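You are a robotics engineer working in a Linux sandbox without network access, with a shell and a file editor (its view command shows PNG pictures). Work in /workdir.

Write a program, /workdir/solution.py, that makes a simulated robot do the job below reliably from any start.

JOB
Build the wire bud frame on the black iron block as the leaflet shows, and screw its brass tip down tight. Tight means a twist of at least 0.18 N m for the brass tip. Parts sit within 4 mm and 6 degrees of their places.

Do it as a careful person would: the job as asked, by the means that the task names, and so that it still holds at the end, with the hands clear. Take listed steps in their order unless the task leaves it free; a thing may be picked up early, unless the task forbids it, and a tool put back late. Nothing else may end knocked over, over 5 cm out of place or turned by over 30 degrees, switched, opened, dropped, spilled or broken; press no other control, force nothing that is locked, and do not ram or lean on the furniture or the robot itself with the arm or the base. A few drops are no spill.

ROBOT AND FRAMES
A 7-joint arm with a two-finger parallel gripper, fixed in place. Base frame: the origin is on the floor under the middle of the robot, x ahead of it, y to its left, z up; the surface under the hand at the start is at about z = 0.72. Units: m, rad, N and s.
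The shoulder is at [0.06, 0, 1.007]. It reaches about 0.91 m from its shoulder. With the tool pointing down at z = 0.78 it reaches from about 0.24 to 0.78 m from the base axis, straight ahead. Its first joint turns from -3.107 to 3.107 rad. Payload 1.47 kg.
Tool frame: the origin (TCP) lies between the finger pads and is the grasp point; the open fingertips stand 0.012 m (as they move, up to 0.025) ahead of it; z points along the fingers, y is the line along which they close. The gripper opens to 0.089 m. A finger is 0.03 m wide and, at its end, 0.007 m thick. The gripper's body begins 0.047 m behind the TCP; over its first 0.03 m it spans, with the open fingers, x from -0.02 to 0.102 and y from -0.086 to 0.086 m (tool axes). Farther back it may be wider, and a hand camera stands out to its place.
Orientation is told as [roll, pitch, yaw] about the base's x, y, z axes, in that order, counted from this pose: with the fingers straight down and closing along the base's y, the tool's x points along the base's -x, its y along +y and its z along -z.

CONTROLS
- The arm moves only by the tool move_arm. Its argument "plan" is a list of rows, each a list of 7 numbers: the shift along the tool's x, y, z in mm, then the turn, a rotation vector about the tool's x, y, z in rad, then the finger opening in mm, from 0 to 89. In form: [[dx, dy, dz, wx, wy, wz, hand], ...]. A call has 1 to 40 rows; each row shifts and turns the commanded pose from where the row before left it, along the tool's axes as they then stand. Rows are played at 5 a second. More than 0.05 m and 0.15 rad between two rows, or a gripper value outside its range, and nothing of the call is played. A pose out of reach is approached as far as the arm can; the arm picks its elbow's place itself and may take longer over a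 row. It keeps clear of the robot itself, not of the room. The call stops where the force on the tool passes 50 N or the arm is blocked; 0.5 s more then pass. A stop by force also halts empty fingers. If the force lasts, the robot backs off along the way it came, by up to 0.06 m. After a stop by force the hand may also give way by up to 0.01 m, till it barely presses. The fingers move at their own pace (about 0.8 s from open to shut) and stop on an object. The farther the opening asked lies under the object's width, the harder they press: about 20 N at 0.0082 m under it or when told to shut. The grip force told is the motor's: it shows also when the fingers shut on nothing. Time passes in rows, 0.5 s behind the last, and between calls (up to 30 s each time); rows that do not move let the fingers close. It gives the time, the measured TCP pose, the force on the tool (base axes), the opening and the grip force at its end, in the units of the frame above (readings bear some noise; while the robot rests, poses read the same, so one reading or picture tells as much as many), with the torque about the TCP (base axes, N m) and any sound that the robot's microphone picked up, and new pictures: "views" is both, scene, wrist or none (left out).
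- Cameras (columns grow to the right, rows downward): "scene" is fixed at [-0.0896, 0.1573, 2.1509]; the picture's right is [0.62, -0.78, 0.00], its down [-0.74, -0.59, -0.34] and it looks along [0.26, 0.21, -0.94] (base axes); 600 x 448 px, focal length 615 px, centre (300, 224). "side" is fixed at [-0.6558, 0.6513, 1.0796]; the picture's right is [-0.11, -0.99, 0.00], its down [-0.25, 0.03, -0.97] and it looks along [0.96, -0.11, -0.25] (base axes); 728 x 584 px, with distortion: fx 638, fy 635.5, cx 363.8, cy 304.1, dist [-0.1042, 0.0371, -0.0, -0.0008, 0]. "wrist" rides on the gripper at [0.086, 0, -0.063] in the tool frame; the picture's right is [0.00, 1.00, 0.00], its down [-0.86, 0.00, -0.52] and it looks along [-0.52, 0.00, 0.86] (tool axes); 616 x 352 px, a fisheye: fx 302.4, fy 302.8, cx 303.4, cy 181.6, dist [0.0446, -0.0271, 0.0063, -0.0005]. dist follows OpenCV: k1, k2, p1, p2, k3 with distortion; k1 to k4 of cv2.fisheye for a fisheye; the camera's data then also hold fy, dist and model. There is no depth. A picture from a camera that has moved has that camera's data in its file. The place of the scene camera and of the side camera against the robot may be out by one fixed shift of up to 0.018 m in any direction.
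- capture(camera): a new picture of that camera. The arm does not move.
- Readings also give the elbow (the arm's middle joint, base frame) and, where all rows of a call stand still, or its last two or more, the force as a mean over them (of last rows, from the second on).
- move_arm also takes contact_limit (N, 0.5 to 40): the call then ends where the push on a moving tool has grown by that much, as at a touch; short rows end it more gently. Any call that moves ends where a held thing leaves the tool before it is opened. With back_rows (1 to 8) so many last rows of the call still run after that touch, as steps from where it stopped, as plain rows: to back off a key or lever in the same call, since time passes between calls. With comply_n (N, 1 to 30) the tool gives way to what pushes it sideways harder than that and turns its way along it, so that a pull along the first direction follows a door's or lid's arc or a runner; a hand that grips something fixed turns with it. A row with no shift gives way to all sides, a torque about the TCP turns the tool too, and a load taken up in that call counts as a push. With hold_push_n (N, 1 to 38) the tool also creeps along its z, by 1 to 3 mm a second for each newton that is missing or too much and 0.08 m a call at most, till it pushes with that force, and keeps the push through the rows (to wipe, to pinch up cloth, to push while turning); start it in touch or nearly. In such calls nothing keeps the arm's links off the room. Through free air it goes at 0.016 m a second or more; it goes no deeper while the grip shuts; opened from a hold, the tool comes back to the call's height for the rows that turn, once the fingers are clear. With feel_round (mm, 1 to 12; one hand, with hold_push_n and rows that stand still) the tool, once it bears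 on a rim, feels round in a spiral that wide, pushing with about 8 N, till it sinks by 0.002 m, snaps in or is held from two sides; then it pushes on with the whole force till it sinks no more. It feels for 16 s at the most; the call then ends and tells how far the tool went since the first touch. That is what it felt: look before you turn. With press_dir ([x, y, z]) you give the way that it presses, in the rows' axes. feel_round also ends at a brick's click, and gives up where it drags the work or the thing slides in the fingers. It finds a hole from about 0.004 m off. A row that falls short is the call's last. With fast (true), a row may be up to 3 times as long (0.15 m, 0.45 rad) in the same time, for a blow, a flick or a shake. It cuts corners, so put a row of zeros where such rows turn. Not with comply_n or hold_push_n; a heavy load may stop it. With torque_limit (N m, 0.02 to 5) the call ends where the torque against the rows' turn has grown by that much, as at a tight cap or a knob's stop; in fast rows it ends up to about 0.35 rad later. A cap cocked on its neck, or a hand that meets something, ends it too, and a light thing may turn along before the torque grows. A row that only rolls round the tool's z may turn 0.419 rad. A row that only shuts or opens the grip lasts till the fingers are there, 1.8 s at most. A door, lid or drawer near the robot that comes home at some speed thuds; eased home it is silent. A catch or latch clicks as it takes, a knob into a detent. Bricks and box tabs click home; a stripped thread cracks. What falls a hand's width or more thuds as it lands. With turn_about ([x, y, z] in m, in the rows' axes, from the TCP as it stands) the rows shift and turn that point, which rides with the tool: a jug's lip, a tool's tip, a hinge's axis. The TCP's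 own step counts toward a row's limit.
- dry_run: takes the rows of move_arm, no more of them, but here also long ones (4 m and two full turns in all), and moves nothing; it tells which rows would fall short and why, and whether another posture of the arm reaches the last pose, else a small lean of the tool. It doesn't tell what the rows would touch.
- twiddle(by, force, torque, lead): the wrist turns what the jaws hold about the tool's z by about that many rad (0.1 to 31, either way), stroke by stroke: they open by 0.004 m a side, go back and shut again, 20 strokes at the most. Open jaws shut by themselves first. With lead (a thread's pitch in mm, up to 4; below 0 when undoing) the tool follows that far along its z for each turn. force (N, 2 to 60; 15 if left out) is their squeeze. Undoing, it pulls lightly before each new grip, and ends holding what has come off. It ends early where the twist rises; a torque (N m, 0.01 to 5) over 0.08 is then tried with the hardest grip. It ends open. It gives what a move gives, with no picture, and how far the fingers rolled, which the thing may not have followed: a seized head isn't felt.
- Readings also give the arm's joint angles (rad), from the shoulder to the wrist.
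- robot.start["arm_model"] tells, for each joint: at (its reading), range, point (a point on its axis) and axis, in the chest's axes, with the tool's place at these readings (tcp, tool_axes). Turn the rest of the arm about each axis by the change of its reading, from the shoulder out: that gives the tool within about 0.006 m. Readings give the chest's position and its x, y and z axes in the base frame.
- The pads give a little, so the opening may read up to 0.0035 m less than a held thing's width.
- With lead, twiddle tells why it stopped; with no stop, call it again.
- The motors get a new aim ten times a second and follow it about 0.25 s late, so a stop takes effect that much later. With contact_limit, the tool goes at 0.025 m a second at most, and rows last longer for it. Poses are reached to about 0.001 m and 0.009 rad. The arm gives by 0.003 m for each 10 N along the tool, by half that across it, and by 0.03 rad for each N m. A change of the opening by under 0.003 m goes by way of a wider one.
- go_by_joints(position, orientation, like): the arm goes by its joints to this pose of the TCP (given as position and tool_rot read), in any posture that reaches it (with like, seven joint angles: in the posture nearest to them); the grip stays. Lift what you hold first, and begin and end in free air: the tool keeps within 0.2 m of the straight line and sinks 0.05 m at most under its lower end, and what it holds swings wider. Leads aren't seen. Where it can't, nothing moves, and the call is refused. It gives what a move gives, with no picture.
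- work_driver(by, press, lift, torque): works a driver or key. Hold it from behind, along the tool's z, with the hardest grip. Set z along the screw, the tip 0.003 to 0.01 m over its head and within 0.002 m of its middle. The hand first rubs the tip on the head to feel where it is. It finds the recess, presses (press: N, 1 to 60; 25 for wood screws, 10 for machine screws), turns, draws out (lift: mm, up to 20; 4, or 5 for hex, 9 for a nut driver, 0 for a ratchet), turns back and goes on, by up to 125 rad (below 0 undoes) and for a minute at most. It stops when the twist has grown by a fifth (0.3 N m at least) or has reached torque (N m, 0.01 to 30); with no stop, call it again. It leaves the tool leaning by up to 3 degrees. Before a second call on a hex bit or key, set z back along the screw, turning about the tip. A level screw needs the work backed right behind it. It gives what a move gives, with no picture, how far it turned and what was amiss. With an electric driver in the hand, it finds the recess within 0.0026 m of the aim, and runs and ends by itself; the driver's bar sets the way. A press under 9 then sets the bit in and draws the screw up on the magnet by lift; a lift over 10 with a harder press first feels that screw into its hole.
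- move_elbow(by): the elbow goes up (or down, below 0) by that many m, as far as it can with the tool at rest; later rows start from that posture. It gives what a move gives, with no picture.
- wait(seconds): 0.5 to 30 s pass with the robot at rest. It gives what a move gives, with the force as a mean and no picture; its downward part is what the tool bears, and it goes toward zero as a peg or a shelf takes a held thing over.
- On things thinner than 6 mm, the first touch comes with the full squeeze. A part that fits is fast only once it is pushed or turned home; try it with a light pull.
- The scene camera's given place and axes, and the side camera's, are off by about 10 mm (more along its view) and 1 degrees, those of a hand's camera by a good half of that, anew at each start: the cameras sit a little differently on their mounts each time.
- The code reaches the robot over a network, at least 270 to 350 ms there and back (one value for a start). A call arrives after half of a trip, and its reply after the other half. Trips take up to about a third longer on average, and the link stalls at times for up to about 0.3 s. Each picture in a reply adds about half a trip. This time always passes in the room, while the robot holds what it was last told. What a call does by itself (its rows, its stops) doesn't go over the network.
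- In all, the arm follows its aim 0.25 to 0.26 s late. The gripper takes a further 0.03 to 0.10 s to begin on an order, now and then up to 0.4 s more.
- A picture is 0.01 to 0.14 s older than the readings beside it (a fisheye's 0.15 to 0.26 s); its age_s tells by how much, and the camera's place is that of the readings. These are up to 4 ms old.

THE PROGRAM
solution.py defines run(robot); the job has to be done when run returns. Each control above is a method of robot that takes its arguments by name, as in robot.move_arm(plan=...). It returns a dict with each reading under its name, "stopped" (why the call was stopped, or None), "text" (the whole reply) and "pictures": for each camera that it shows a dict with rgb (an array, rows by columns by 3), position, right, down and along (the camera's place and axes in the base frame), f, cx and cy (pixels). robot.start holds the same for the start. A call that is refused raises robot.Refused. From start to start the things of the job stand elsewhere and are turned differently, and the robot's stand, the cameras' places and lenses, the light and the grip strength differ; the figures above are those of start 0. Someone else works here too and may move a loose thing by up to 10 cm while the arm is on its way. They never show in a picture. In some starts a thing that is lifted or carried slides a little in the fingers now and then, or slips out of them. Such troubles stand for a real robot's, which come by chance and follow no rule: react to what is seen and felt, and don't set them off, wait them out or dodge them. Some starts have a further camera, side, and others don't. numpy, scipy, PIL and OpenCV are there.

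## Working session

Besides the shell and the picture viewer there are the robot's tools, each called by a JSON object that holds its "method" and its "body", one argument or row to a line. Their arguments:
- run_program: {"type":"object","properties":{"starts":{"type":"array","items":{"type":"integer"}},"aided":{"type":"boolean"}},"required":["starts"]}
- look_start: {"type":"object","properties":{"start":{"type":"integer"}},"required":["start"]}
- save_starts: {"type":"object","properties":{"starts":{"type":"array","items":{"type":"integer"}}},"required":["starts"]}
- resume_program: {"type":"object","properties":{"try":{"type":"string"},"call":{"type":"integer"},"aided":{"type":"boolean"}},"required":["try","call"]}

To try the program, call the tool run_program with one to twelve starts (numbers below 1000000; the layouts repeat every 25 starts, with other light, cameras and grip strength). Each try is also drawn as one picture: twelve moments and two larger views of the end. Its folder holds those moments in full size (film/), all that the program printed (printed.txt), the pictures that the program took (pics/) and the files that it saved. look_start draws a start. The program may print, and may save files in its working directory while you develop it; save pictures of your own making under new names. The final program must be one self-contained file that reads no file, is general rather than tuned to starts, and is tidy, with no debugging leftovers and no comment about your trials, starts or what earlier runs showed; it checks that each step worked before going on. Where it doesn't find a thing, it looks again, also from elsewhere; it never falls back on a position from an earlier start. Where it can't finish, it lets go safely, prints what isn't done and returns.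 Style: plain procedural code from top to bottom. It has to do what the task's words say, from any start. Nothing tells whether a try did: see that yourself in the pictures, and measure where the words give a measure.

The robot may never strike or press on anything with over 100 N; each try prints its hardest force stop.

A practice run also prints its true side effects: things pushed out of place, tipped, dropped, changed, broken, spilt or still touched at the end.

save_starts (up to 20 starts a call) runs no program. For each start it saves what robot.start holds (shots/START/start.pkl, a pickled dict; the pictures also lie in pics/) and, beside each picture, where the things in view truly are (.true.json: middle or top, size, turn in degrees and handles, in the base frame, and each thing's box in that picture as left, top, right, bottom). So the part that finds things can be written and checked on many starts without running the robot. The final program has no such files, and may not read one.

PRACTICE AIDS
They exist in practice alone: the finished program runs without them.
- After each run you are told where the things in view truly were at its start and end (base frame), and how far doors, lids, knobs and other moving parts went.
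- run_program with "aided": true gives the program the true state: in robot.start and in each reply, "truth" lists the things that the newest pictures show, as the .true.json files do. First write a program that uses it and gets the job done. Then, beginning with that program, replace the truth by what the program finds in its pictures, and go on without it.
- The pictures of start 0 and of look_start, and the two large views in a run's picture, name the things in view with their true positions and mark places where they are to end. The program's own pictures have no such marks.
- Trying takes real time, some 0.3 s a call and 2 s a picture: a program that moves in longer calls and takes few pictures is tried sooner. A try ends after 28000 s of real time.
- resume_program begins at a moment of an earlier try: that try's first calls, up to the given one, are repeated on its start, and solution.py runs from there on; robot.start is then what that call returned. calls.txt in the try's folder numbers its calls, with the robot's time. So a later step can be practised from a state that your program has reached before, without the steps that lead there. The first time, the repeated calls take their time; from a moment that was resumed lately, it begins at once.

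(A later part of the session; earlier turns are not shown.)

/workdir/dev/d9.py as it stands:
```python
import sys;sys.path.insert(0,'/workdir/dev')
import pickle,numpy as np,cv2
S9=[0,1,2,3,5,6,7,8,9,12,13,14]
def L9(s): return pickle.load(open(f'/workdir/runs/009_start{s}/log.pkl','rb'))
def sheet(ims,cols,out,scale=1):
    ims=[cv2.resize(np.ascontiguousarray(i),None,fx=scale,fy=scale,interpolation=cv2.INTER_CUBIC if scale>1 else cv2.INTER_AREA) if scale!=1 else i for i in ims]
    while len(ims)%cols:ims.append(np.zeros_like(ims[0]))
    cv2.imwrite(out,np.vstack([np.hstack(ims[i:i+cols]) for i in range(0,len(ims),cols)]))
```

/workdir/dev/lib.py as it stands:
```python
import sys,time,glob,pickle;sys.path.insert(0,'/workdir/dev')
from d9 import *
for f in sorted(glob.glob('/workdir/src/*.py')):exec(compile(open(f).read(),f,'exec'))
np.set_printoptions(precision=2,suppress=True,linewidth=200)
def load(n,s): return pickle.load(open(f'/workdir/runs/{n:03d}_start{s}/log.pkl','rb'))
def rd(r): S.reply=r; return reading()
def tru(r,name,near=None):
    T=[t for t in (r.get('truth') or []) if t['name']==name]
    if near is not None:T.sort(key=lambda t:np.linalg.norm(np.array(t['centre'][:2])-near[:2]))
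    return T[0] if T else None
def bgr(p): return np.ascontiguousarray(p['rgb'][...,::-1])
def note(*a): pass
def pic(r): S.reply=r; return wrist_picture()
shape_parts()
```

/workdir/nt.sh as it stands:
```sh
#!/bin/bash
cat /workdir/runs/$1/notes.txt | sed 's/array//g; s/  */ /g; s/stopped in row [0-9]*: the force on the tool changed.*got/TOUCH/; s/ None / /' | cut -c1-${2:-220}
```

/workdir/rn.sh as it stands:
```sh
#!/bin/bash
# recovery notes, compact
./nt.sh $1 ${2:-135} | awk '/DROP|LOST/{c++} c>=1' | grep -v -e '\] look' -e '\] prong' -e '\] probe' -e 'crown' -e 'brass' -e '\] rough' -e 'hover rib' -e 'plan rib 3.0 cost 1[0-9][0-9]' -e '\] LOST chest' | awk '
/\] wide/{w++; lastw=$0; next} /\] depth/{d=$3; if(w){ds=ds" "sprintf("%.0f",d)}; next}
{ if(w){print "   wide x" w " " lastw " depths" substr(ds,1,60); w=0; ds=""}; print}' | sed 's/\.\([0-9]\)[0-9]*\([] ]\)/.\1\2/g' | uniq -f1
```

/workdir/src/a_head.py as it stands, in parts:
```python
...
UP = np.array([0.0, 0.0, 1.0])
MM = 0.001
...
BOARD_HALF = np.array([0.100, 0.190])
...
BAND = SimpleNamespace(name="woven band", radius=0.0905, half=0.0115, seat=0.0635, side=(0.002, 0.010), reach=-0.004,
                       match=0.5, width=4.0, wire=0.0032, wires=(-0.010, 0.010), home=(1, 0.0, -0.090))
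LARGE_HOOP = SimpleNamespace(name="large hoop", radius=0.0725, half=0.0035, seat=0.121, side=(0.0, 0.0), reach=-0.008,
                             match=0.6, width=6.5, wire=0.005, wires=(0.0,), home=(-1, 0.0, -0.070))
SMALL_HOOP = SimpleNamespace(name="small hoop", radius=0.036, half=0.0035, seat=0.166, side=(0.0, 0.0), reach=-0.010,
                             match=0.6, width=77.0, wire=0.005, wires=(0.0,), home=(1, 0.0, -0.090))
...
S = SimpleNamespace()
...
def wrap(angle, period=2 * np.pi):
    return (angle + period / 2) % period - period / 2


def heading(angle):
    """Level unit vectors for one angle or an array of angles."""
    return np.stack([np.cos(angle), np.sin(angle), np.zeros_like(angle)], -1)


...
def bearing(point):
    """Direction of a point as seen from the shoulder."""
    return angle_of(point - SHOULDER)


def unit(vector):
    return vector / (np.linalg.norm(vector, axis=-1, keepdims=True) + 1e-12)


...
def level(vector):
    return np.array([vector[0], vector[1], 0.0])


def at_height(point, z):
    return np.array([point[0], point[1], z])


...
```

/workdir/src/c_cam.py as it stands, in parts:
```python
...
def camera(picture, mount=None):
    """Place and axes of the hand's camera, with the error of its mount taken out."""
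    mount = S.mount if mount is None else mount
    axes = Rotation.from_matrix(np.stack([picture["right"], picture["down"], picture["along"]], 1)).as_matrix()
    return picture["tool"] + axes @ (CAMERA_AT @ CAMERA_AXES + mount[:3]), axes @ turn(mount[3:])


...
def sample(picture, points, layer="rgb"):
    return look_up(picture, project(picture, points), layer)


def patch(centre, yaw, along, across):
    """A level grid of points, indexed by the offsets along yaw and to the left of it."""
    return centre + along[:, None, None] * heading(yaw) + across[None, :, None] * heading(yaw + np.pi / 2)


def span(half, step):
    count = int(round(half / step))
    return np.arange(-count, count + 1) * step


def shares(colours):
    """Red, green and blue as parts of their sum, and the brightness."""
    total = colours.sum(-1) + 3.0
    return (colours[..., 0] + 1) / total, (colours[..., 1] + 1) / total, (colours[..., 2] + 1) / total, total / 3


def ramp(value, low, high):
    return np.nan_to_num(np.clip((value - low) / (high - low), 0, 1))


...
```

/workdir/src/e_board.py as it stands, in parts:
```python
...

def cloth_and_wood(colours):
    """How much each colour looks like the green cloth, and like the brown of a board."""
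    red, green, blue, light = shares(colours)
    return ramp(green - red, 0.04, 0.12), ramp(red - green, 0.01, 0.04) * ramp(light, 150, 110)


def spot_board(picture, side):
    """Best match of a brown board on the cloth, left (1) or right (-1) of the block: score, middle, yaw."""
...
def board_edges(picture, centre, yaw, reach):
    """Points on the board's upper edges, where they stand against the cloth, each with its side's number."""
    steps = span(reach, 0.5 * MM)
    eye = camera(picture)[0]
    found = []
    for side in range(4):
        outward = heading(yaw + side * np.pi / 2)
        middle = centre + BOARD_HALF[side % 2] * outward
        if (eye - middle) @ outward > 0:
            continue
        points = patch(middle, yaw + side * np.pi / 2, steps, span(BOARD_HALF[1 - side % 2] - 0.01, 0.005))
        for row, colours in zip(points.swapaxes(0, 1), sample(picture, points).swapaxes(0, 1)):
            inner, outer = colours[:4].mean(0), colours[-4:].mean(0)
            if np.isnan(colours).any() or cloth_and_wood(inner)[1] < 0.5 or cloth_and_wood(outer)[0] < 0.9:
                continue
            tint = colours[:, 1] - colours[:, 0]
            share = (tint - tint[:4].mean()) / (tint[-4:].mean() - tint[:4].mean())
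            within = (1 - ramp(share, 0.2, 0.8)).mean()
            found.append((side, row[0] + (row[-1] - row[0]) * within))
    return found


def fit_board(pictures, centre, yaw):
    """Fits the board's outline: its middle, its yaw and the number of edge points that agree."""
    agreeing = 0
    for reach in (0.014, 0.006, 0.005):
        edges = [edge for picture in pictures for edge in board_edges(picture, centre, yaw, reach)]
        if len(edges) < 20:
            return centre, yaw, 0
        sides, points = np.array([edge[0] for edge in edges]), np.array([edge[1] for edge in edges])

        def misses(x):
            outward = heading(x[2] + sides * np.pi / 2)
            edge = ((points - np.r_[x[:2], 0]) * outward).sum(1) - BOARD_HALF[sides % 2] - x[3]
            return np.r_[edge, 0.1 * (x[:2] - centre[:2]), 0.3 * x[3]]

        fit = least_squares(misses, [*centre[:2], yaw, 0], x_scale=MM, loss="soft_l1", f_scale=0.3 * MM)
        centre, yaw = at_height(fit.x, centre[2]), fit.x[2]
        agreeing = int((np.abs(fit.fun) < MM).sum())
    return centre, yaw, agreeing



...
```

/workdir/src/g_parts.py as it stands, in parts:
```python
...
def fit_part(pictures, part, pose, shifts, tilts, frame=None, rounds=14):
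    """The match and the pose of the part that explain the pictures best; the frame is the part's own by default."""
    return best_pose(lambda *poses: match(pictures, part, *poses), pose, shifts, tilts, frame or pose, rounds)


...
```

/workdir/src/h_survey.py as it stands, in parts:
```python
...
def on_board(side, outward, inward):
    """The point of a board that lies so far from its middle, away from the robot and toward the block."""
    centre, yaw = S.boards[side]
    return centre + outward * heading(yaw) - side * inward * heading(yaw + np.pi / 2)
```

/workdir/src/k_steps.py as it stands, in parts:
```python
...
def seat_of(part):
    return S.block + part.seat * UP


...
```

```bash
cd /workdir; ./nt.sh 029_start121; ls runs/029_start119; cat > dev/w1.py <<'E'
exec(open('dev/lib.py').read())
import os
n=int(sys.argv[1])
for d in sorted(glob.glob(f'runs/{n:03d}_start*')):
    s=int(d.split('start')[1]); L=load(n,s)
    R=[r for r in L if r.get('truth')]
    if not R: continue
    T=None
    for r in R[::-1]:
        if sum(t['name']=='wire rib' for t in r['truth'])==8 and tru(r,'iron block'): T=r;break
    if T is None: continue
    b=tru(T,'iron block'); c=np.array(b['centre'])
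    if s==119: print(b, tru(T,'wire rib'))
    out=[]
    for t in T['truth']:
        if t['name']=='wire rib':
            v=np.array(t['centre'])-c; a=np.radians(b['turn'] if 'turn' in b else b['turned'])
            k=np.round((np.arctan2(v[1],v[0])-a)/(np.pi/4)); w=a+k*np.pi/4
            out.append(f"{v@heading(w)*1000-55:.1f}/{v@heading(w+np.pi/2)*1000:.1f}/{t['tilt']:.0f}")
    print(s,' '.join(out),'|',' '.join(f"{np.linalg.norm((np.array(t['centre'])-c)[:2])*1000:.1f}" for t in T['truth'] if t['name'] in ('woven wire band','large twisted hoop','small twisted hoop','crown cup')))
E
python3 dev/w1.py 29
```

```text
[11|38] mount 56 0.146 [ 5.21 -1.39 1.25 2.79 0.25 -10.98] [561.36 -69.96 750.4 ] 0.042
[11|38] board 1 [529.03 209.84 729.4 ] 0.132 60
[11|38] board -1 [ 528.03 -387.93 729.4 ] 0.731 42
[11|38] UNFINISHED a parts board could not be measured
calls.txt
film
film.png
log.pkl
notes.txt
pics
printed.txt
solution.pyTraceback (most recent call last):
  File "/workdir/dev/w1.py", line 17, in <module>
    v=np.array(t['centre'])-c; a=np.radians(b['turn'] if 'turn' in b else b['turned'])
                                                                          ~^^^^^^^^^^
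KeyError: 'turned'
```

```bash
cd /workdir; python3 - <<'E'
exec(open('dev/lib.py').read())
L=load(29,119)
T=[r for r in L if r.get('truth')][-1]
for t in T['truth'][:3]: print(t)
L=load(29,121)
P=[r for r in L if r['pictures']]
print(len(P))
import cv2
im=np.vstack([np.hstack([bgr(P[2]['pictures']['wrist']),bgr(P[-1]['pictures']['wrist'])])])
cv2.imwrite('/tmp/a.png',im)
E
grep -h '\] board' runs/02[59]*/notes.txt | awk '{print $NF}' | sort -n | tr '\n' ' '
```

```text
{'name': 'iron block', 'centre': [0.666, 0.063, 0.848], 'size': [0.14, 0.14, 0.257], 'yaw': -97.0, 'tilt': 0, 'foot_top_z': [0.72, 0.977]}
{'name': 'wire rib', 'centre': [0.709, 0.097, 0.843], 'size': [0.087, 0.003, 0.234], 'yaw': 38.0, 'tilt': 0, 'foot_top_z': [0.726, 0.96]}
{'name': 'wire rib', 'centre': [0.672, 0.118, 0.843], 'size': [0.087, 0.003, 0.234], 'yaw': 83.0, 'tilt': 0, 'foot_top_z': [0.726, 0.96]}
9
42 60 86 86 91 100 101 104 105 106 108 110 121 122 124 129 130 130 131 132 146 165 175 177 178 178 180 180 181 183 183 184 184 188 190 190 198 199 200 203 
```

View /tmp/a.png

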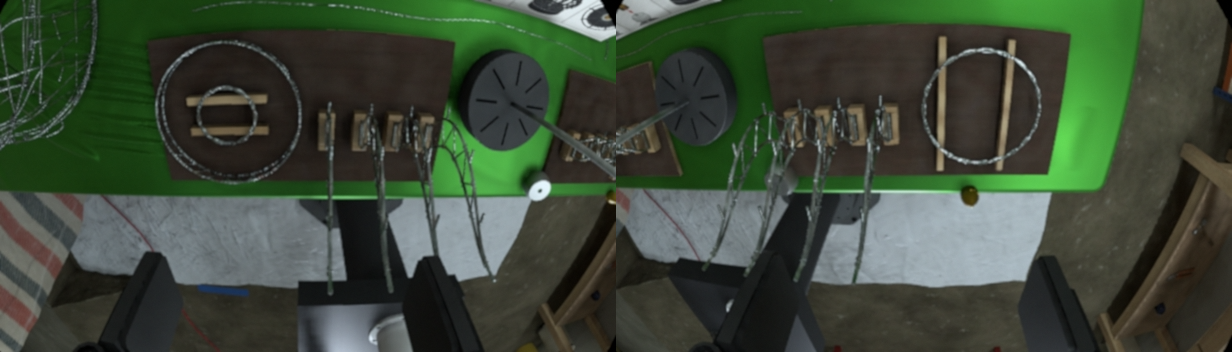

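```bash
cd /workdir; sed -i "s/b\['turn'\] if 'turn' in b else b\['turned'\]/b['yaw']/" dev/w1.py; python3 dev/w1.py 29; python3 - <<'E'
exec(open('dev/lib.py').read())
L=load(29,121)
P=[r for r in L if r['pictures']]
S.mount=np.array([5.21,-1.39,1.25,2.79,0.25,-10.98])*MM; S.block=np.array([561.36,-69.96,750.4])*MM
p=pic(P[-1]); c=np.array([528.03,-387.93,729.4])*MM; yaw=np.radians(.73)
for side in range(4):
    outward = heading(yaw + side * np.pi / 2); middle = c + BOARD_HALF[side % 2] * outward
    points = patch(middle, yaw + side * np.pi / 2, span(.005,.5*MM), span(BOARD_HALF[1 - side % 2] - 0.01, 0.005))
    col=sample(p,points)
    print(side,(camera(p)[0]-middle)@outward, col[:4].mean((0,1)), col[-4:].mean((0,1)), np.round(np.median(cloth_and_wood(col[:4].mean(0))[1]),2), np.median(cloth_and_wood(col[-4:].mean(0))[0]))
print(sample(p,patch(c+[.06,0,0],0,span(.01,.005),span(.01,.005))).mean((0,1)))
E
```

```text
117 0.2/0.1/0 0.1/-0.1/0 0.4/-2.8/1 -0.0/1.9/1 0.2/-3.1/2 0.2/0.1/0 -0.1/2.9/1 -0.4/-0.7/1 | 2.0 3.2 2.0 1.4
118 -0.5/-2.3/1 -0.5/2.2/1 0.2/0.8/0 -0.2/-0.6/1 0.4/0.1/0 0.2/0.8/0 0.7/-2.7/2 0.2/0.8/0 | 1.4 1.4 1.4 1.0
{'name': 'iron block', 'centre': [0.666, 0.063, 0.848], 'size': [0.14, 0.14, 0.257], 'yaw': -97.0, 'tilt': 0, 'foot_top_z': [0.72, 0.977]} {'name': 'wire rib', 'centre': [0.709, 0.097, 0.843], 'size': [0.087, 0.003, 0.234], 'yaw': 38.0, 'tilt': 0, 'foot_top_z': [0.726, 0.96]}
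119 -0.2/0.3/0 0.3/0.7/0 -0.0/-1.1/0 -0.2/-3.3/1 -0.5/-0.4/0 -0.2/0.3/0 -1.2/-3.5/2 -0.6/-1.9/1 | 2.0 3.2 2.8 1.0
120 -0.3/0.2/0 0.2/0.2/0 -0.3/0.2/0 -0.0/-2.8/2 0.2/0.2/0 -0.5/-1.2/1 0.2/0.2/0 -0.2/1.6/0 | 1.0 0.0 2.2 1.0
121 71.0/41.0/2 113.0/41.0/2 155.0/41.0/2 197.0/41.0/2 101.0/-44.0/2 143.0/-43.0/2 185.0/-43.0/2 227.0/-42.0/2 | 371.5 399.4 371.5 180.8
122 0.1/1.9/0 -0.1/2.9/1 0.9/-0.2/0 0.1/-2.1/1 -1.0/0.9/0 -0.6/1.2/0 -1.0/-0.1/0 0.1/1.9/1 | 3.6 3.0 2.2 0.0
123 0.1/0.8/0 0.2/1.0/0 0.3/-2.1/1 0.3/-0.4/0 -0.4/0.3/0 -0.1/2.8/2 0.3/-0.4/0 0.1/-0.2/0 | 2.8 3.2 1.4 1.0
124 -0.0/0.0/0 0.2/0.0/0 0.0/0.0/0 -0.6/-2.1/1 0.2/-0.0/0 0.0/1.0/0 0.2/-0.0/0 0.0/3.0/1 | 0.0 2.2 1.0 1.0
126 0.3/2.7/2 -0.6/0.0/0 0.3/2.7/1 0.2/-0.6/0 -0.0/0.8/0 0.6/0.7/0 -0.2/2.2/1 -0.3/-0.4/0 | 2.0 2.2 1.0 1.0
127 0.3/-0.7/0 0.4/-1.1/0 0.3/-0.7/0 0.1/-3.9/2 -0.2/-0.3/0 -0.5/0.4/0 -0.0/1.1/1 -0.4/1.4/1 | 1.0 3.2 1.0 1.0
0 0.00910556431884507 [58.89 51.55 44.3 ] [38.98 95.76 31.78] 1.0 1.0
1 -0.19656015941526672 [50.11 48.81 41.92] [36.55 64.87 34.21] 0.44 1.0
2 -0.20910556431884503 [53.72 54.33 42.17] [ 56.28 120.05  51.22] 0.0 1.0
3 -0.18343984058473325 [56.75 55.72 42.07] [ 81.37 181.1   70.74] 0.0 1.0
[58.02 51.79 44.83]
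```

```bash
cd /workdir; cat > dev/w2.py <<'E'
exec(open('dev/lib.py').read())
names={'woven wire band':BAND,'large twisted hoop':LARGE_HOOP,'small twisted hoop':SMALL_HOOP}
rows={k:[] for k in names}
for n in map(int,sys.argv[1:]):
  for d in sorted(glob.glob(f'runs/{n:03d}_start*')):
    s=int(d.split('start')[1]); L=load(n,s)
    for i,r in enumerate(L):
        if r['tag']=='lower' and r.get('truth') and r['call'][1].get('contact_limit'):
            b=tru(r,'iron block')
            if not b: continue
            c=r['state']['block']; place,axes=rd(r)
            T=[t for t in r['truth'] if t['name'] in names and np.linalg.norm(np.array(t['centre'][:2])-c[:2])<.02]
            if not T: continue
            t=max(T,key=lambda t:t['centre'][2]); nm=t['name']
            u=unit(level(place-c)) if nm!='small twisted hoop' else unit(level(axes[:,0])); v=np.cross(UP,u)
            f=lambda t:(np.array(t['centre'])-at_height(c,c[2]+names[nm].seat))@np.stack([u,v,UP],1)*1000
            after=[tru(q,nm) for q in L[i+1:] if tru(q,nm)]
            if after: rows[nm].append(np.r_[n,s,f(t),t['tilt'],f(after[0])[:2],f(after[-1])[:2]])
np.set_printoptions(precision=1)
for k,v in rows.items():
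    v=np.array(v); print(k); print(v[:,1:]); print(v.mean(0)[2:])
E
python3 dev/w2.py 25 29
```

```text
woven wire band
[[100.    3.4   0.4   1.6   0.    2.5  -0.    2.5  -0. ]
 [101.   -0.4  -1.9   1.4   1.   -0.4  -1.9  -0.4  -1.9]
 [102.    1.1   1.4   0.7   1.    1.1   1.4   1.1   1.4]
 [106.    1.2   0.2   1.    0.    1.2   0.2   1.2   0.2]
 [108.   -0.   -0.5   1.7   1.   -0.   -0.5  -0.   -0.5]
 [111.    3.5  -0.3   0.9   1.    2.2  -0.7   2.2  -0.7]
 [112.    2.8   1.1   1.    1.    1.9   1.4   1.9   1.4]
 [113.    2.2  -1.9   2.5   1.    2.2  -1.9   1.3  -2.3]
 [115.    0.2   1.4  23.2   1.   -0.2   0.5   1.2  -1.3]
 [115.    2.1  -1.6   1.2   1.    1.2  -1.2   1.2  -1.2]
 [116.    0.2   0.2   0.9   0.    0.2   0.2   8.6 -23.8]
 [117.    2.2   1.4   1.6   1.    2.2   1.4   2.2   1.4]
 [118.    0.7  -2.8   2.4   1.    0.7  -2.8   1.   -1.9]
 [119.    3.1  -0.5   0.6   0.    3.1  -0.5   2.2  -0.2]
 [120.    0.1   2.3   1.4   1.    1.    1.8   0.5   0.9]
 [122.   -0.2  -0.1  24.1   0.   -0.5  -1.    2.3  -2.1]
 [122.    2.3  -2.    1.1   0.    1.4  -1.7   2.3  -2. ]
 [123.    1.9   1.    1.2   1.    1.9   1.    1.9   1. ]
 [124.   -0.2   0.    0.7   1.   -0.2   0.   -0.2   0. ]
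 [126.    0.6   1.9   1.8   1.    0.6   1.9   0.6   1.9]
 [127.   -0.3   2.5   3.8   1.   -0.1   1.5  -0.1   1.5]]
[ 1.3  0.1  3.6  0.7  1.  -0.1  1.6 -1.4]
large twisted hoop
[[100.    2.5  -0.    2.1   2.    2.5  -0.    2.5  -0. ]
 [101.    1.3  -0.3   0.9   1.    1.3  -0.3   1.3  -0.3]
 [102.    0.7   3.3   1.2   1.    0.9   2.3   0.9   2.3]
 [106.   -1.8   1.2   1.5   1.   -1.8   1.2  -2.6   1.8]
 [108.    1.4   0.4   1.2   1.    1.4   0.4   1.4   0.4]
 [111.    1.3  -0.2   1.4   1.    1.8   0.7   1.8   0.7]
 [112.    1.7   2.7   0.5   0.    1.7   2.7   0.8   2.2]
 [113.    1.8  -1.    1.    0.    1.8  -1.    1.8  -1. ]
 [115.   -1.3  -1.2   0.7   1.   -1.3  -1.2  -1.3  -1.2]
 [116.    0.9   1.3   1.4   1.   -0.    1.  -11.4 -21.8]
 [117.    4.9  -3.2   2.1   2.    3.3  -1.7   3.3  -1.7]
 [118.    1.   -1.9  -0.1   0.    1.   -1.9   1.5   0.1]
 [119.    3.1  -0.5   1.1   1.    3.4   0.4   3.4   0.4]
 [120.    1.    0.3   0.9   0.   -1.2   0.7   0.    0. ]
 [122.    3.9  -0.5   1.6   1.    3.   -0.2   3.   -0.2]
 [123.    2.5   0.7   1.7   1.    2.5   0.7   2.5   0.7]
 [124.    2.1  -0.1   0.2   0.    2.1  -0.1   2.1  -0.1]
 [126.    1.3   1.9   1.3   1.    1.3   1.9   1.3   1.9]
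 [127.   -3.    0.7   0.3   0.   -3.    0.7  -3.    0.7]]
[ 1.3  0.2  1.1  0.8  1.1  0.3  0.5 -0.8]
small twisted hoop
[[100.    1.1   0.8  19.1  30.   -2.4  -0.1  -2.4  -0.1]
 [101.   -1.2  -0.8  -0.1   0.   -1.2  -0.8  -1.2  -0.8]
 [102.    0.3   2.6   1.2   2.   -0.2   1.7  -0.2   1.7]
 [106.   -1.4  -0.4   1.5   2.   -1.4  -0.4  -0.8   0.4]
 [106.   -0.8   0.4   0.5   0.   -0.8   0.4  -0.8   0.4]
 [108.   -0.4   0.3   4.2   7.   -1.    1.6  -1.    1.6]
 [111.   -1.7   0.    3.4   6.   -1.7   0.    1.4  -0.6]
 [111.    0.6   1.4   8.4  10.    0.6   1.4   0.6   1.4]
 [112.   -0.6   0.6   5.5   7.   -1.6   0.9  -0.6   0.6]
 [113.   -1.7  -0.8   1.    0.   -1.3   0.1   1.3   1.2]
 [113.    2.7   0.7  11.   17.    0.1   1.8   0.1   1.8]
 [115.    2.3   1.5  11.7  20.    0.1   1.7   0.1   1.7]
 [116.   -1.5  -0.3   4.4   4.   -0.6  -0.7  23.8   8.7]
 [116.   -0.2  -2.5   0.4   0.    0.7  -2.2 -23.   10.6]
 [117.    0.9   1.4   0.1   0.   -0.    1.8  -0.    1.8]
 [118.   -1.    1.8  15.9  29.   -0.    1.5  -0.    1.5]
 [119.   -1.6   2.2   1.1   0.   -1.6   2.2  -1.6   2.2]
 [120.   -1.3   1.8   0.9   0.   -1.3   1.8  -1.3   1.8]
 [122.   -0.4   1.4   1.6   0.   -0.8   0.4  -0.4   1.4]
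 [123.   -0.4   0.6   0.7   1.   -0.4   0.6  -0.4   0.6]
 [124.   -0.   -0.2   0.2   0.   -1.   -0.6  -1.   -0.6]
 [126.    1.1   0.8   4.3   7.    0.2   1.1   0.2   1.1]
 [127.    0.9   0.1   2.3   0.   -0.    0.6  -0.    0.6]]
[-0.2  0.6  4.3  6.2 -0.7  0.7 -0.3  1.7]
```

```bash
cd /workdir; cat > dev/w3.py <<'E'
exec(open('dev/lib.py').read())
from multiprocessing import Pool
names={'woven wire band':BAND,'large twisted hoop':LARGE_HOOP,'small twisted hoop':SMALL_HOOP}
def job(d):
    n=int(d[5:8]); s=int(d.split('start')[1]); L=load(n,s); out=[]
    for i,r in enumerate(L):
        if r['tag']=='lower' and r.get('truth') and r['call'][1].get('contact_limit'):
            vars(S).update(r['state']); c=S.block; place,axes=rd(r)
            T=[t for t in r['truth'] if t['name'] in names and np.linalg.norm(np.array(t['centre'][:2])-c[:2])<.02]
            if not T: continue
            t=max(T,key=lambda t:t['centre'][2]); nm=t['name']; part=names[nm]
            if part is SMALL_HOOP or t['centre'][2]>c[2]+part.seat+.006: continue
            u=unit(level(place-c)); B=np.stack([u,np.cross(UP,u),UP],1)
            seat=seat_of(part); p=pic(r)
            sc,pose=fit_part([p],part,(seat+MM*UP,np.eye(3)),[.002,.002,.0003],[.005,.005,0])
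            C=[q for q in L[i:i+8] if q['tag']=='check'][:2]
            sc2,pose2=fit_part([pic(q) for q in C],part,(seat,np.eye(3)),[.002,.002,.004],[.05,.05,0])
            sc3,pose3=fit_part([pic(q) for q in C],part,(seat,np.eye(3)),[.002,.002,.0003],[.003,.003,0])
            t2=tru(C[-1],nm); b=np.array(tru(C[-1],'iron block')['centre'])
            out.append((nm,np.r_[s,((np.array(t['centre'])-seat)@B*1000)[:2],sc,((pose[0]-t['centre'])@B*1000)[:2],sc2,(pose2[0]-t2['centre'])@B*1000,((pose3[0]-t2['centre'])@B*1000)[:2],((b-c)@B*1000)[:2]]))
    return out
D=[d for n in sys.argv[1:] for d in sorted(glob.glob(f'runs/{int(n):03d}_start*'))]
R=sum(Pool(2).map(job,D),[])
np.set_printoptions(precision=1)
for k in list(names)[:2]:
    v=np.array([x for n,x in R if n==k]); print(k); print(v); print(v.mean(0)); print(v.std(0))
E
OMP_NUM_THREADS=1 python3 dev/w3.py 25 29
```

```text
woven wire band
[[100.    3.4   0.4   0.5  -2.3  -0.7   0.5   0.4   0.4   0.4   0.4   0.4  -0.1   0.9]
 [101.   -0.4  -1.9   0.5  -0.9   1.2   0.5   1.4   0.3   1.    1.    0.5  -0.    0.1]
 [102.    1.1   1.4   0.5  -0.3  -0.    0.5   0.3   0.2   0.6   0.2   0.1   0.4   0.1]
 [106.    1.2   0.2   0.5  -0.8  -0.3   0.5   0.9   0.3   0.7   1.    0.   -0.2  -0. ]
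 [108.   -0.   -0.5   0.4   0.1   0.9   0.5   0.3   1.4   0.5   0.3   1.3  -0.   -0.5]
 [111.    3.5  -0.3   0.5  -0.9  -0.5   0.6   0.2   0.2   0.2   0.7   0.3   0.4   0.3]
 [112.    2.8   1.1   0.5  -0.3   0.8   0.5  -0.1  -0.2  -0.8   0.    0.2  -0.6  -0.1]
 [113.    2.2  -1.9   0.5  -0.5  -0.1   0.5  -0.9  -0.2  -0.9  -0.9  -0.    0.1   0.4]
 [115.    2.1  -1.6   0.5  -1.4   0.1   0.5   0.8   0.8   0.1   0.8   0.8  -0.2   0.5]
 [116.    0.2   0.2   0.4  -0.9   0.1   0.5  -0.2   0.6   0.7   0.1   0.6  -0.3  -0.7]
 [117.    2.2   1.4   0.4  -2.2  -1.    0.6  -0.3   0.2   1.6  -0.1   0.2   0.4   0.6]
 [118.    0.7  -2.8   0.4  -1.2   1.3   0.6  -0.1   1.    0.7  -0.    1.    0.3  -0.6]
 [119.    3.1  -0.5   0.5  -1.6  -0.3   0.5  -0.7   0.2   0.3  -0.5   0.5   0.2   0.2]
 [120.    0.1   2.3   0.5  -0.4  -0.7   0.5  -0.8   0.1  -0.3  -0.6   0.1   0.    0. ]
 [122.    2.3  -2.    0.5  -1.6  -0.5   0.5   1.1  -0.2  -1.3   0.7  -0.2   0.2   0.9]
 [123.    1.9   1.    0.4  -1.6   0.    0.5   0.4   0.1   1.4   0.5   0.4  -0.7  -0.3]
 [124.   -0.2   0.    0.4  -0.6  -0.2   0.5   0.7  -0.2   1.1   0.5  -0.1  -0.2   0. ]
 [126.    0.6   1.9   0.5   0.4  -0.5   0.5   0.8  -0.3  -1.8   0.7   0.1   0.1  -0.1]
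 [127.   -0.3   2.5   0.4  -2.8   0.3   0.5  -0.4   0.8   0.2  -0.4   0.4   0.2   0.6]]
[114.7   1.4   0.    0.5  -1.   -0.    0.5   0.2   0.3   0.2   0.2   0.3   0.    0.1]
[8.1 1.3 1.5 0.  0.8 0.6 0.  0.6 0.5 0.9 0.5 0.4 0.3 0.5]
large twisted hoop
[[100.    2.5  -0.    0.6  -1.4  -0.4   0.7   0.1  -0.5  -1.2  -0.1  -0.4  -0.2   0.9]
 [101.    1.3  -0.3   0.6  -1.2   1.3   0.6   0.    0.8   0.1   0.2   0.7  -0.    0. ]
 [102.    0.7   3.3   0.6  -0.2  -2.    0.7   0.1   0.5  -0.8   0.3   0.9   0.4   0.1]
 [106.   -1.8   1.2   0.6  -0.5   0.8   0.7  -0.4   0.5  -1.6  -0.3   0.6  -0.2  -0. ]
 [108.    1.4   0.4   0.6  -1.7   0.2   0.7   0.5   0.1  -1.    0.6   0.1  -0.4  -0.4]
 [111.    1.3  -0.2   0.6  -0.3   0.5   0.7  -0.6   0.3  -0.3  -0.6   0.2   0.4   0.3]
 [112.    1.7   2.7   0.6   0.5  -1.8   0.7   0.2  -0.2   0.2   0.8  -0.8  -0.5   0.4]
 [113.    1.8  -1.    0.6  -0.9  -0.2   0.7   0.1   0.4  -0.2   0.1   0.5   0.1   0.4]
 [115.   -1.3  -1.2   0.6  -0.6   0.5   0.7   0.3   0.1   1.3   0.5  -0.6   0.2   0.5]
 [116.    0.9   1.3   0.6   1.3  -1.3   0.7   0.1   1.   -0.3   0.2   1.1  -0.7  -0.3]
 [117.    4.9  -3.2   0.6  -3.5   0.9   0.8   0.2   0.2  -0.5  -0.    0.1   0.7   0.2]
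 [118.    1.   -1.9   0.5  -1.7   1.3   0.7  -0.4   2.    0.   -1.1   1.8   0.3  -0.6]
 [119.    3.1  -0.5   0.6  -1.9  -0.7   0.7  -0.8   0.3   0.3  -0.6   0.5   0.2   0.2]
 [120.    1.    0.3   0.6  -0.2   1.    0.7   0.8   0.3  -2.3  -0.    0.8   0.    0. ]
 [122.    3.9  -0.5   0.6   0.4   0.5   0.7   0.5   0.3   0.    0.1   0.4   0.2   0.9]
 [123.    2.5   0.7   0.6  -0.8  -2.1   0.7   0.3   0.4  -2.    0.2   0.6  -0.7   0.3]
 [124.    2.1  -0.1   0.6   1.4  -0.1   0.7   1.    0.5  -1.7   0.6  -0.   -0.2   0. ]
 [126.    1.3   1.9   0.7  -0.1  -0.7   0.7   0.5  -0.1   0.8   0.3  -0.6   0.1  -0. ]
 [127.   -3.    0.7   0.6   0.8  -1.2   0.7   0.5   0.2  -0.2   0.3   0.1   0.2   0.6]]
[114.7   1.3   0.2   0.6  -0.6  -0.2   0.7   0.1   0.4  -0.5   0.1   0.3   0.    0.2]
[8.1 1.8 1.5 0.  1.2 1.1 0.  0.4 0.5 0.9 0.5 0.6 0.4 0.4]
```

```bash
cd /workdir; ls -d runs/026*; ./rn.sh 026_start142 150 | head -50
```

```text
runs/026_start128
runs/026_start129
runs/026_start132
runs/026_start134
runs/026_start135
runs/026_start142
runs/026_start144
runs/026_start145
[44|121] DROP 3 16 28
[61|190] ribsearch 0.4 [508.0 21.3 743.5] [-0.4 0.0 0.8]
[63|213] ribstereo 0.5 [508.1 21.3 743.4] [-0.4 0.0 0.8] [-0.1 -0.9 -0.0]
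[63|213] plan rib 31.0 cost 2.0 0.2 gap [2.5] lean 0.0 0.4 roll -1.862
[63|213] plan rib 3.0 cost 160.9 134.9 gap [2.5] lean 0.0 1.1 roll -1.898
[63|213] stand 0.9 [562.8 56.9 725.8] [False, False]
[63|213] plan rib 31.0 cost 2.0 0.2 gap [2.5] lean 0.0 0.4 roll -1.862
[63|213] plan rib 3.0 cost 160.9 134.9 gap [2.5] lean 0.0 1.1 roll -1.898
[65|228] plan rib 31.0 cost 0.7 0.2 gap [2.5] lean 0.0 0.4 roll -1.864
[65|228] plan rib 3.0 cost 160.3 134.9 gap [2.5] lean 0.0 1.1 roll -1.896
[66|234] plan rib 31.0 cost 0.7 0.2 gap [2.5] lean 0.0 0.4 roll -1.864
[66|234] plan rib 3.0 cost 160.3 134.9 gap [2.5] lean 0.0 1.1 roll -1.896
[69|243] shut 32.5 [-0.4 0.4 0.7] [ 0.9 0.1 -1.2]
[70|247] heldrib 0.5 [-0.4 -1.1 0.5] [2.3 0.5 0.4] 32.500
[70|247] stand 1.3 [562.8 56.9 725.8] [False, False]
[71|255] heldrib 0.4 [ 0.1 -0.1 -1.0] [-1.3 0.7 0.7] 32.500
   wide x21 [150|373] wide 2 3.6 sag 0.9 depths 3 2 0 4 0 0 0 0 1 1 1 1 1 1 2 2 2 2 3 3
[151|375] LOST loose [0.5291, 0.0664, 0.8]
[161|404] ribsearch 0.6 [607.3 128.8 741.8 ] [-0.0 0.2 0.9]
[163|429] ribstereo 0.7 [607.3 128.8 741.7] [-0.0 0.2 0.9] [ 0.7 0.6 -0.1]
[163|429] plan rib 31.0 cost 26.9 23.1 gap [2.5] lean 0.3 0.2 roll 0.710
[163|429] stand 100.0 []
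[163|429] plan rib 31.0 cost 26.9 23.1 gap [2.5] lean 0.3 0.2 roll 0.710
[165|438] plan rib 31.0 cost 26.7 24.6 gap [0.3] lean 0.0 0.2 roll 1.148
[168|447] plan rib 31.0 cost 27.0 25.5 gap [0.3] lean -0.1 0.3 roll 1.148
[171|457] touch [-1.3 0.0 -3.8] [ 0. 0.7 -0.5]
[173|460] shut 35.0 [ 2.2 -3. 0.2] [-1.0 -2.3 0.2]
[177|473] ribstereo 0.7 [599.0 129.8 741.6] [-0.0 0.2 0.9] [ 0.6 0.7 -0.1]
[177|473] plan rib 31.0 cost 27.5 25.8 gap [0.3] lean 0.0 0.2 roll -1.867
[177|473] stand 100.0 []
[177|473] plan rib 31.0 cost 27.5 25.8 gap [0.3] lean 0.0 0.2 roll -1.867
[180|483] plan rib 31.0 cost 26.5 24.9 gap [0.3] lean 0.0 0.2 roll -1.864
[181|487] plan rib 31.0 cost 26.6 25.0 gap [0.3] lean 0.0 0.2 roll -1.864
[185|498] shut 34.0 [-3.6 0.5 8.3] [ 1.9 1.0 -0.6]
[186|502] heldrib 0.2 [-0.2 1.7 -1.3] [ 0.5 -0.6 -2.7] 34.000
[186|502] stand 100.0 []
[187|506] laydown 10.3 5.3 [634.5 219.5 732.8] [-0. -0. 1.] [-0.0 1. 0. ]
[197|532] ribstereo 0.7 [632.7 214.9 730.3] [ 0.0 -0.0 1. ] [-0.0 1. 0.0]
[197|532] plan rib 31.0 cost 25.4 23.3 gap [2.5] lean -0.3 0.2 roll 1.471
[197|532] stand 100.0 []
[197|532] make room [557.6 239.4 728.8]
[232|599] UNFINISHED a rib does not stand upright
```

```bash
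cd /workdir; grep -c MISSED runs/026*/notes.txt; grep -B3 MISSED runs/026*/notes.txt | grep -v 'plan rib 3.0' | sed 's/runs.026_start//; s/notes.txt//; s/  */ /g' | cut -c1-170 | head -30; cat dev/xb.py
```

```text
runs/026_start128/notes.txt:0
runs/026_start129/notes.txt:0
runs/026_start132/notes.txt:0
runs/026_start134/notes.txt:3
runs/026_start135/notes.txt:1
runs/026_start142/notes.txt:0
runs/026_start144/notes.txt:2
runs/026_start145/notes.txt:34
134/-[141|442] hover rib 0.869 [575.92 392.53 730.84] [ 0.68 -0.73 -0. ]
134/-[141|442] plan rib 31.000 cost 14.467 9.230 gap [0.3] lean 0.000 0.010 roll -1.435
134/-[143|446] touch [0.67 1.36 7.06] [0.6 0.3 1.8]
134/:[144|447] MISSED [-0.03 0.46 9.06] None
--
134/-[165|516] hover rib 0.813 [576.71 393.88 730.62] [ 0.66 -0.75 -0. ]
134/-[165|516] plan rib 31.000 cost 14.406 9.846 gap [0.3] lean 0.000 0.004 roll -1.460
134/-[167|521] touch [0.19 0.09 7.41] [0. 0.3 1.5]
134/:[168|522] MISSED [ 0.39 -0.21 9.31] None
--
134/-[404|1230] plan rib 31.000 cost 13.798 11.543 gap [0.3] lean 0.100 0.188 roll -1.359
134/-[405|1234] hover rib 0.933 [603.54 429.5 730.73] [ 0.73 -0.68 -0.01]
134/-[405|1234] plan rib 31.000 cost 14.489 11.675 gap [0.3] lean 0.100 0.194 roll -1.357
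134/:[408|1242] MISSED [ 0.68 -0.17 -8.24] None
--
135/-[177|539] hover rib 0.935 [715.59 -29.18 723.64] [0.65 0.76 0.02]
135/-[177|539] plan rib 31.000 cost 6.358 3.575 gap [0.3] lean 0.000 0.026 roll 0.985
135/-[180|547] touch [-4.35 0.93 -1.47] [0.3 0.2 1.5]
135/:[181|548] MISSED [-5.85 1.23 0.63] None
--
144/-[43|172] hover rib 1.091 [773.09 249.03 725.05] [ 0.53 0.85 -0.05]
144/-[43|172] plan rib 31.000 cost 17.884 14.516 gap [0.3] lean 0.400 0.358 roll 0.738
144/-[45|177] touch [ 5.53 6.89 47.33] [-0.1 -0.1 0. ]
144/:[46|178] MISSED [ 5.53 5.19 48.93] None
--
144/-[52|201] hover rib 1.113 [773.08 249.25 724.71] [ 0.53 0.85 -0.06]
144/-[52|201] plan rib 31.000 cost 16.489 13.760 gap [0.3] lean 0.400 0.349 roll 0.741
144/-[54|205] touch [ 1.97 8.45 31.24] [-0.1 3.5 0.2]
144/:[55|206] MISSED [ 1.07 10.85 33.54] None
--

def T(name):
    return next((t for t in S.reply.get('truth') or [] if t['name']==name),None)
def tn(tag,*names):
    S.tag=tag
    note(tag,np.array(S.reply['position'])*1000,'gap',gap(),'F',np.array(S.reply['wrist_force']),S.reply['stopped'],*[(np.round((np.array(T(n)["centre"])-at_height(S.block,0))*1000,1).tolist(),T(n)['tilt']) if T(n) else None for n in names])
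def begin(robot):
    S.robot, S.reply, S.opening, S.mount, S.poses = robot, robot.start, 89.0, np.zeros(6), {}
    S.pose = reading()
    shape_parts(); survey(); lay_out()
```

```bash
cd /workdir; rm -rf src_v2; cp -r src src_v2; python3 - <<'E'
import re
def sub(f,a,b,n=1):
    s=open(f).read(); assert s.count(a)>=1,(f,a); 
    assert n==0 or s.count(a)==n,(f,a,s.count(a))
    open(f,'w').write(s.replace(a,b))
# boards
sub('src/e_board.py','''            if np.isnan(colours).any() or cloth_and_wood(inner)[1] < 0.5 or cloth_and_wood(outer)[0] < 0.9:
                continue
''','''            if (np.isnan(colours).any() or cloth_and_wood(inner)[0] > 0.1 or inner.mean() > 130
                    or cloth_and_wood(outer)[0] < 0.9):
                continue
''')
sub('src/e_board.py','''def fit_board(pictures, centre, yaw):''','''def fit_board(picture, centre, yaw):''')
sub('src/e_board.py','''        edges = [edge for picture in pictures for edge in board_edges(picture, centre, yaw, reach)]
''','''        edges = board_edges(picture, centre, yaw, reach)
''')
E
cat > dev/w4.py <<'E'
exec(open('dev/lib.py').read())
from multiprocessing import Pool
def job(d):
    n=int(d[5:8]); s=int(d.split('start')[1]); L=load(n,s); out=[]
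    st=[r['state'] for r in L if 'boards' in r['state']]
    if not st: st=[dict(mount=np.array([5.21,-1.39,1.25,2.79,0.25,-10.98])*MM,block=np.array([561.36,-69.96,750.4])*MM)]
    vars(S).update(st[0])
    for r in L[:20]:
        if 'find_board' in r['stack'] and r['pictures']:
            p=pic(r); side=1 if wrap(bearing(p['tool'])-bearing(S.block))>0 else -1
            sc,c,y=spot_board(p,side); c,y,k=fit_board(p,c,y)
            S.boards={side:(c,y)}
            ring=tru(r,'woven wire band' if side==1 else 'large twisted hoop')
            e=(on_board(*(BAND if side==1 else LARGE_HOOP).home)-ring['centre'])[:2]*1000 if ring else np.zeros(2)
            old=st[0].get('boards',{}).get(side,(c,y))
            out.append(np.r_[s,side,sc,k,e,(c-old[0])[:2]*1000,np.degrees(y-old[1])])
    return out
D=[d for n in sys.argv[1:] for d in sorted(glob.glob(f'runs/{int(n):03d}_start*'))]
R=np.array(sum(Pool(2).map(job,D),[])); print(R[np.argsort(R[:,3])[:8]]); print(R.std(0), np.abs(R).max(0), R[:,2].min())
E
OMP_NUM_THREADS=1 python3 dev/w4.py 25 26 29
```

```text
[[128.     1.     0.18 102.    -0.31  -0.44  -0.22  -0.48   0.05]
 [106.     1.     0.77 118.    -0.19  -0.05   0.01   0.03   0.01]
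 [126.     1.     0.81 119.     0.21   0.61   0.05   0.06  -0.  ]
 [128.     1.     0.24 120.    -0.3   -0.53  -0.19  -0.56   0.06]
 [112.     1.     0.85 121.     0.22   0.41   0.02   0.    -0.  ]
 [142.    -1.     0.75 122.     0.38  10.7    0.02   0.03  -0.  ]
 [132.     1.     0.85 123.     0.07   0.84  -0.01  -0.02  -0.01]
 [135.    -1.     0.73 123.     0.59  10.43   0.03   0.03  -0.01]]
[12.03  1.    0.11 36.86  3.3   4.35  0.06  0.12  0.02] [145.     1.     0.86 208.     8.4   10.77   0.22   0.56   0.06] 0.1805722564458847
```

```bash
cd /workdir; python3 - <<'E'
exec(open('dev/sub.py').read()) if __import__('os').path.exists('dev/sub.py') else None
open('dev/sub.py','w').write('''def sub(f,a,b,n=1):
    s=open(f).read(); assert s.count(a)>=1,(f,a)
    assert n==0 or s.count(a)==n,(f,a,s.count(a))
    open(f,'w').write(s.replace(a,b))
def subdef(f,name,new):
    import re
    s=open(f).read(); m=re.search(r'^def '+name+r'\\(.*?(?=^\\n\\n|\\Z)',s,re.S|re.M); assert m,(f,name)
    open(f,'w').write(s[:m.start()]+new.lstrip('\\n')+s[m.end():])
''')
exec(open('dev/sub.py').read())
subdef('src/e_board.py','cloth_and_wood','''
def cloth_and_wood(colours):
    """How much each colour looks like the green cloth, and like the dull brown of a board."""
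    red, green, _, light = shares(colours)
    return ramp(green - red, 0.04, 0.12), ramp(green - red, 0.06, 0.02) * ramp(light, 150, 110)
''')
sub('src/e_board.py','''            if (np.isnan(colours).any() or cloth_and_wood(inner)[0] > 0.1 or inner.mean() > 130
                    or cloth_and_wood(outer)[0] < 0.9):
''','''            if np.isnan(colours).any() or cloth_and_wood(inner)[1] < 0.3 or cloth_and_wood(outer)[0] < 0.9:
''')
E
cat > dev/w5.py <<'E'
exec(open('dev/lib.py').read())
from multiprocessing import Pool
def job(d):
    n=int(d[5:8]); s=int(d.split('start')[1]); L=load(n,s); out=[]
    st=[r['state'] for r in L if r['state'].get('boards') and len(r['state']['boards'])==2]
    if not st: return []
    B=st[0]['boards']
    first=[r for r in L if 'find_block' in r['stack'] and r['pictures']][-1]
    for r in L[:20]:
        if 'find_board' in r['stack'] and r['pictures']:
            vars(S).update(r['state'])
            p=pic(r); side=1 if wrap(bearing(p['tool'])-bearing(S.block))>0 else -1
            sc,c,y=spot_board(p,side); s0,c0,y0=spot_board(pic(first),side); so=spot_board(p,-side)[0]
            vars(S).update(st[0]); s2,c2,y2=spot_board(p,side); c2,y2,k=fit_board(p,c2,y2)
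            out.append(np.r_[s,side,s0,np.linalg.norm(c0-B[side][0])*1000,sc,np.linalg.norm(c-B[side][0])*1000,so,s2,k,np.linalg.norm(c2-B[side][0])*1000])
    return out
D=[d for n in sys.argv[1:] for d in sorted(glob.glob(f'runs/{int(n):03d}_start*'))]
R=np.array(sum(Pool(2).map(job,D),[])); print(len(R)); print(R.min(0)); print(np.median(R,0)); print(R.max(0)); print(R[np.argsort(-R[:,3])[:5]])
E
OMP_NUM_THREADS=1 python3 dev/w5.py 25 26 29
```

```text
56
[100.    -1.     0.35   1.95   0.24   2.42   0.1    0.23 102.     0.01]
[121.     1.     0.81   7.82   0.85   6.74   0.18   0.88 135.     0.05]
[145.     1.     0.93  29.26   0.94  14.42   0.57   0.94 208.     0.6 ]
[[126.    -1.     0.62  29.26   0.7   13.31   0.18   0.91 138.     0.02]
 [108.    -1.     0.78  18.24   0.86   9.85   0.1    0.88 208.     0.03]
 [135.    -1.     0.82  14.9    0.84  10.15   0.17   0.82 123.     0.03]
 [120.     1.     0.78  13.84   0.81   6.19   0.29   0.85 125.     0.17]
 [112.    -1.     0.72  13.74   0.71   9.52   0.15   0.9  208.     0.12]]
```

```bash
cd /workdir; python3 - <<'E'
exec(open('dev/lib.py').read())
L=load(26,128)
P=[r for r in L[:20] if 'find_board' in r['stack'] and r['pictures']]
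print(len(P))
ims=[]
for r in (P[0],P[-1]):
    p=pic(r); c,w=cloth_and_wood(p['rgb'].astype(float))
    ims.append(np.vstack([bgr(p),(np.dstack([w*0,c,w])*255).astype(np.uint8)]))
cv2.imwrite('/tmp/a.png',cv2.resize(np.hstack(ims),None,fx=.75,fy=.75,interpolation=cv2.INTER_AREA))
print(P[0]['pictures']['wrist']['rgb'][60:70,380:390].mean((0,1)))
E
```

```text
4Traceback (most recent call last):
  File "<stdin>", line 7, in <module>
  File "<string>", line 13, in pic
  File "/workdir/src/c_cam.py", line 17, in wrist_picture
    outline = cv2.convexHull(project(picture, placed(place, axes, finger)).round().astype(np.int32))
                             ~~~~~~~^^^^^^^^^^^^^^^^^^^^^^^^^^^^^^^^^^^^^^
  File "/workdir/src/c_cam.py", line 31, in project
    place, axes = camera(picture, mount)
                  ~~~~~~^^^^^^^^^^^^^^^^
  File "/workdir/src/c_cam.py", line 24, in camera
    mount = S.mount if mount is None else mount
            ^^^^^^^
AttributeError: 'types.SimpleNamespace' object has no attribute 'mount'
```

View /tmp/a.png

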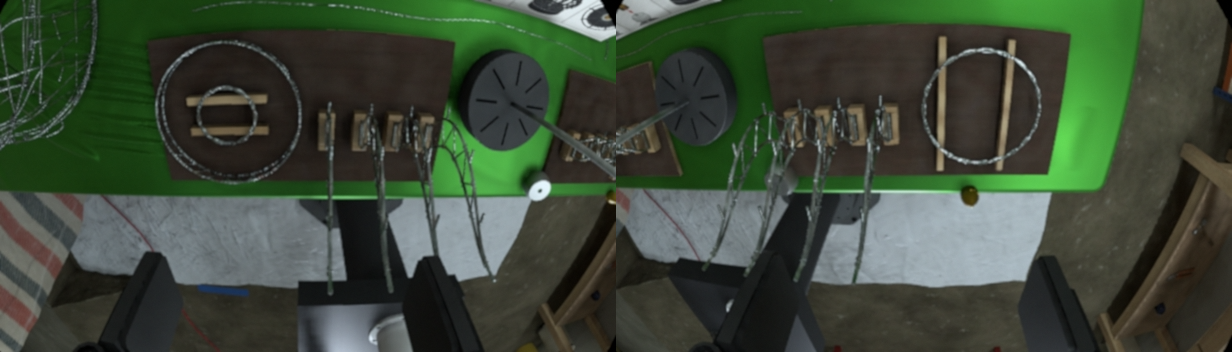

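```bash
cd /workdir; python3 - <<'E'
exec(open('dev/lib.py').read())
L=load(26,128); S.mount=np.zeros(6)
P=[r for r in L[:20] if 'find_board' in r['stack'] and r['pictures']]
ims=[]
for r in (P[0],P[2]):
    p=pic(r); c,w=cloth_and_wood(p['rgb'].astype(float))
    ims.append(np.vstack([bgr(p),(np.dstack([w*0,c,w])*255).astype(np.uint8)]))
cv2.imwrite('/tmp/a.png',cv2.resize(np.hstack(ims),None,fx=.75,fy=.75,interpolation=cv2.INTER_AREA))
print(P[0]['pictures']['wrist']['rgb'][60:70,380:390].mean((0,1)))
E
```

```text
[53.85 43.28 34.76]
```

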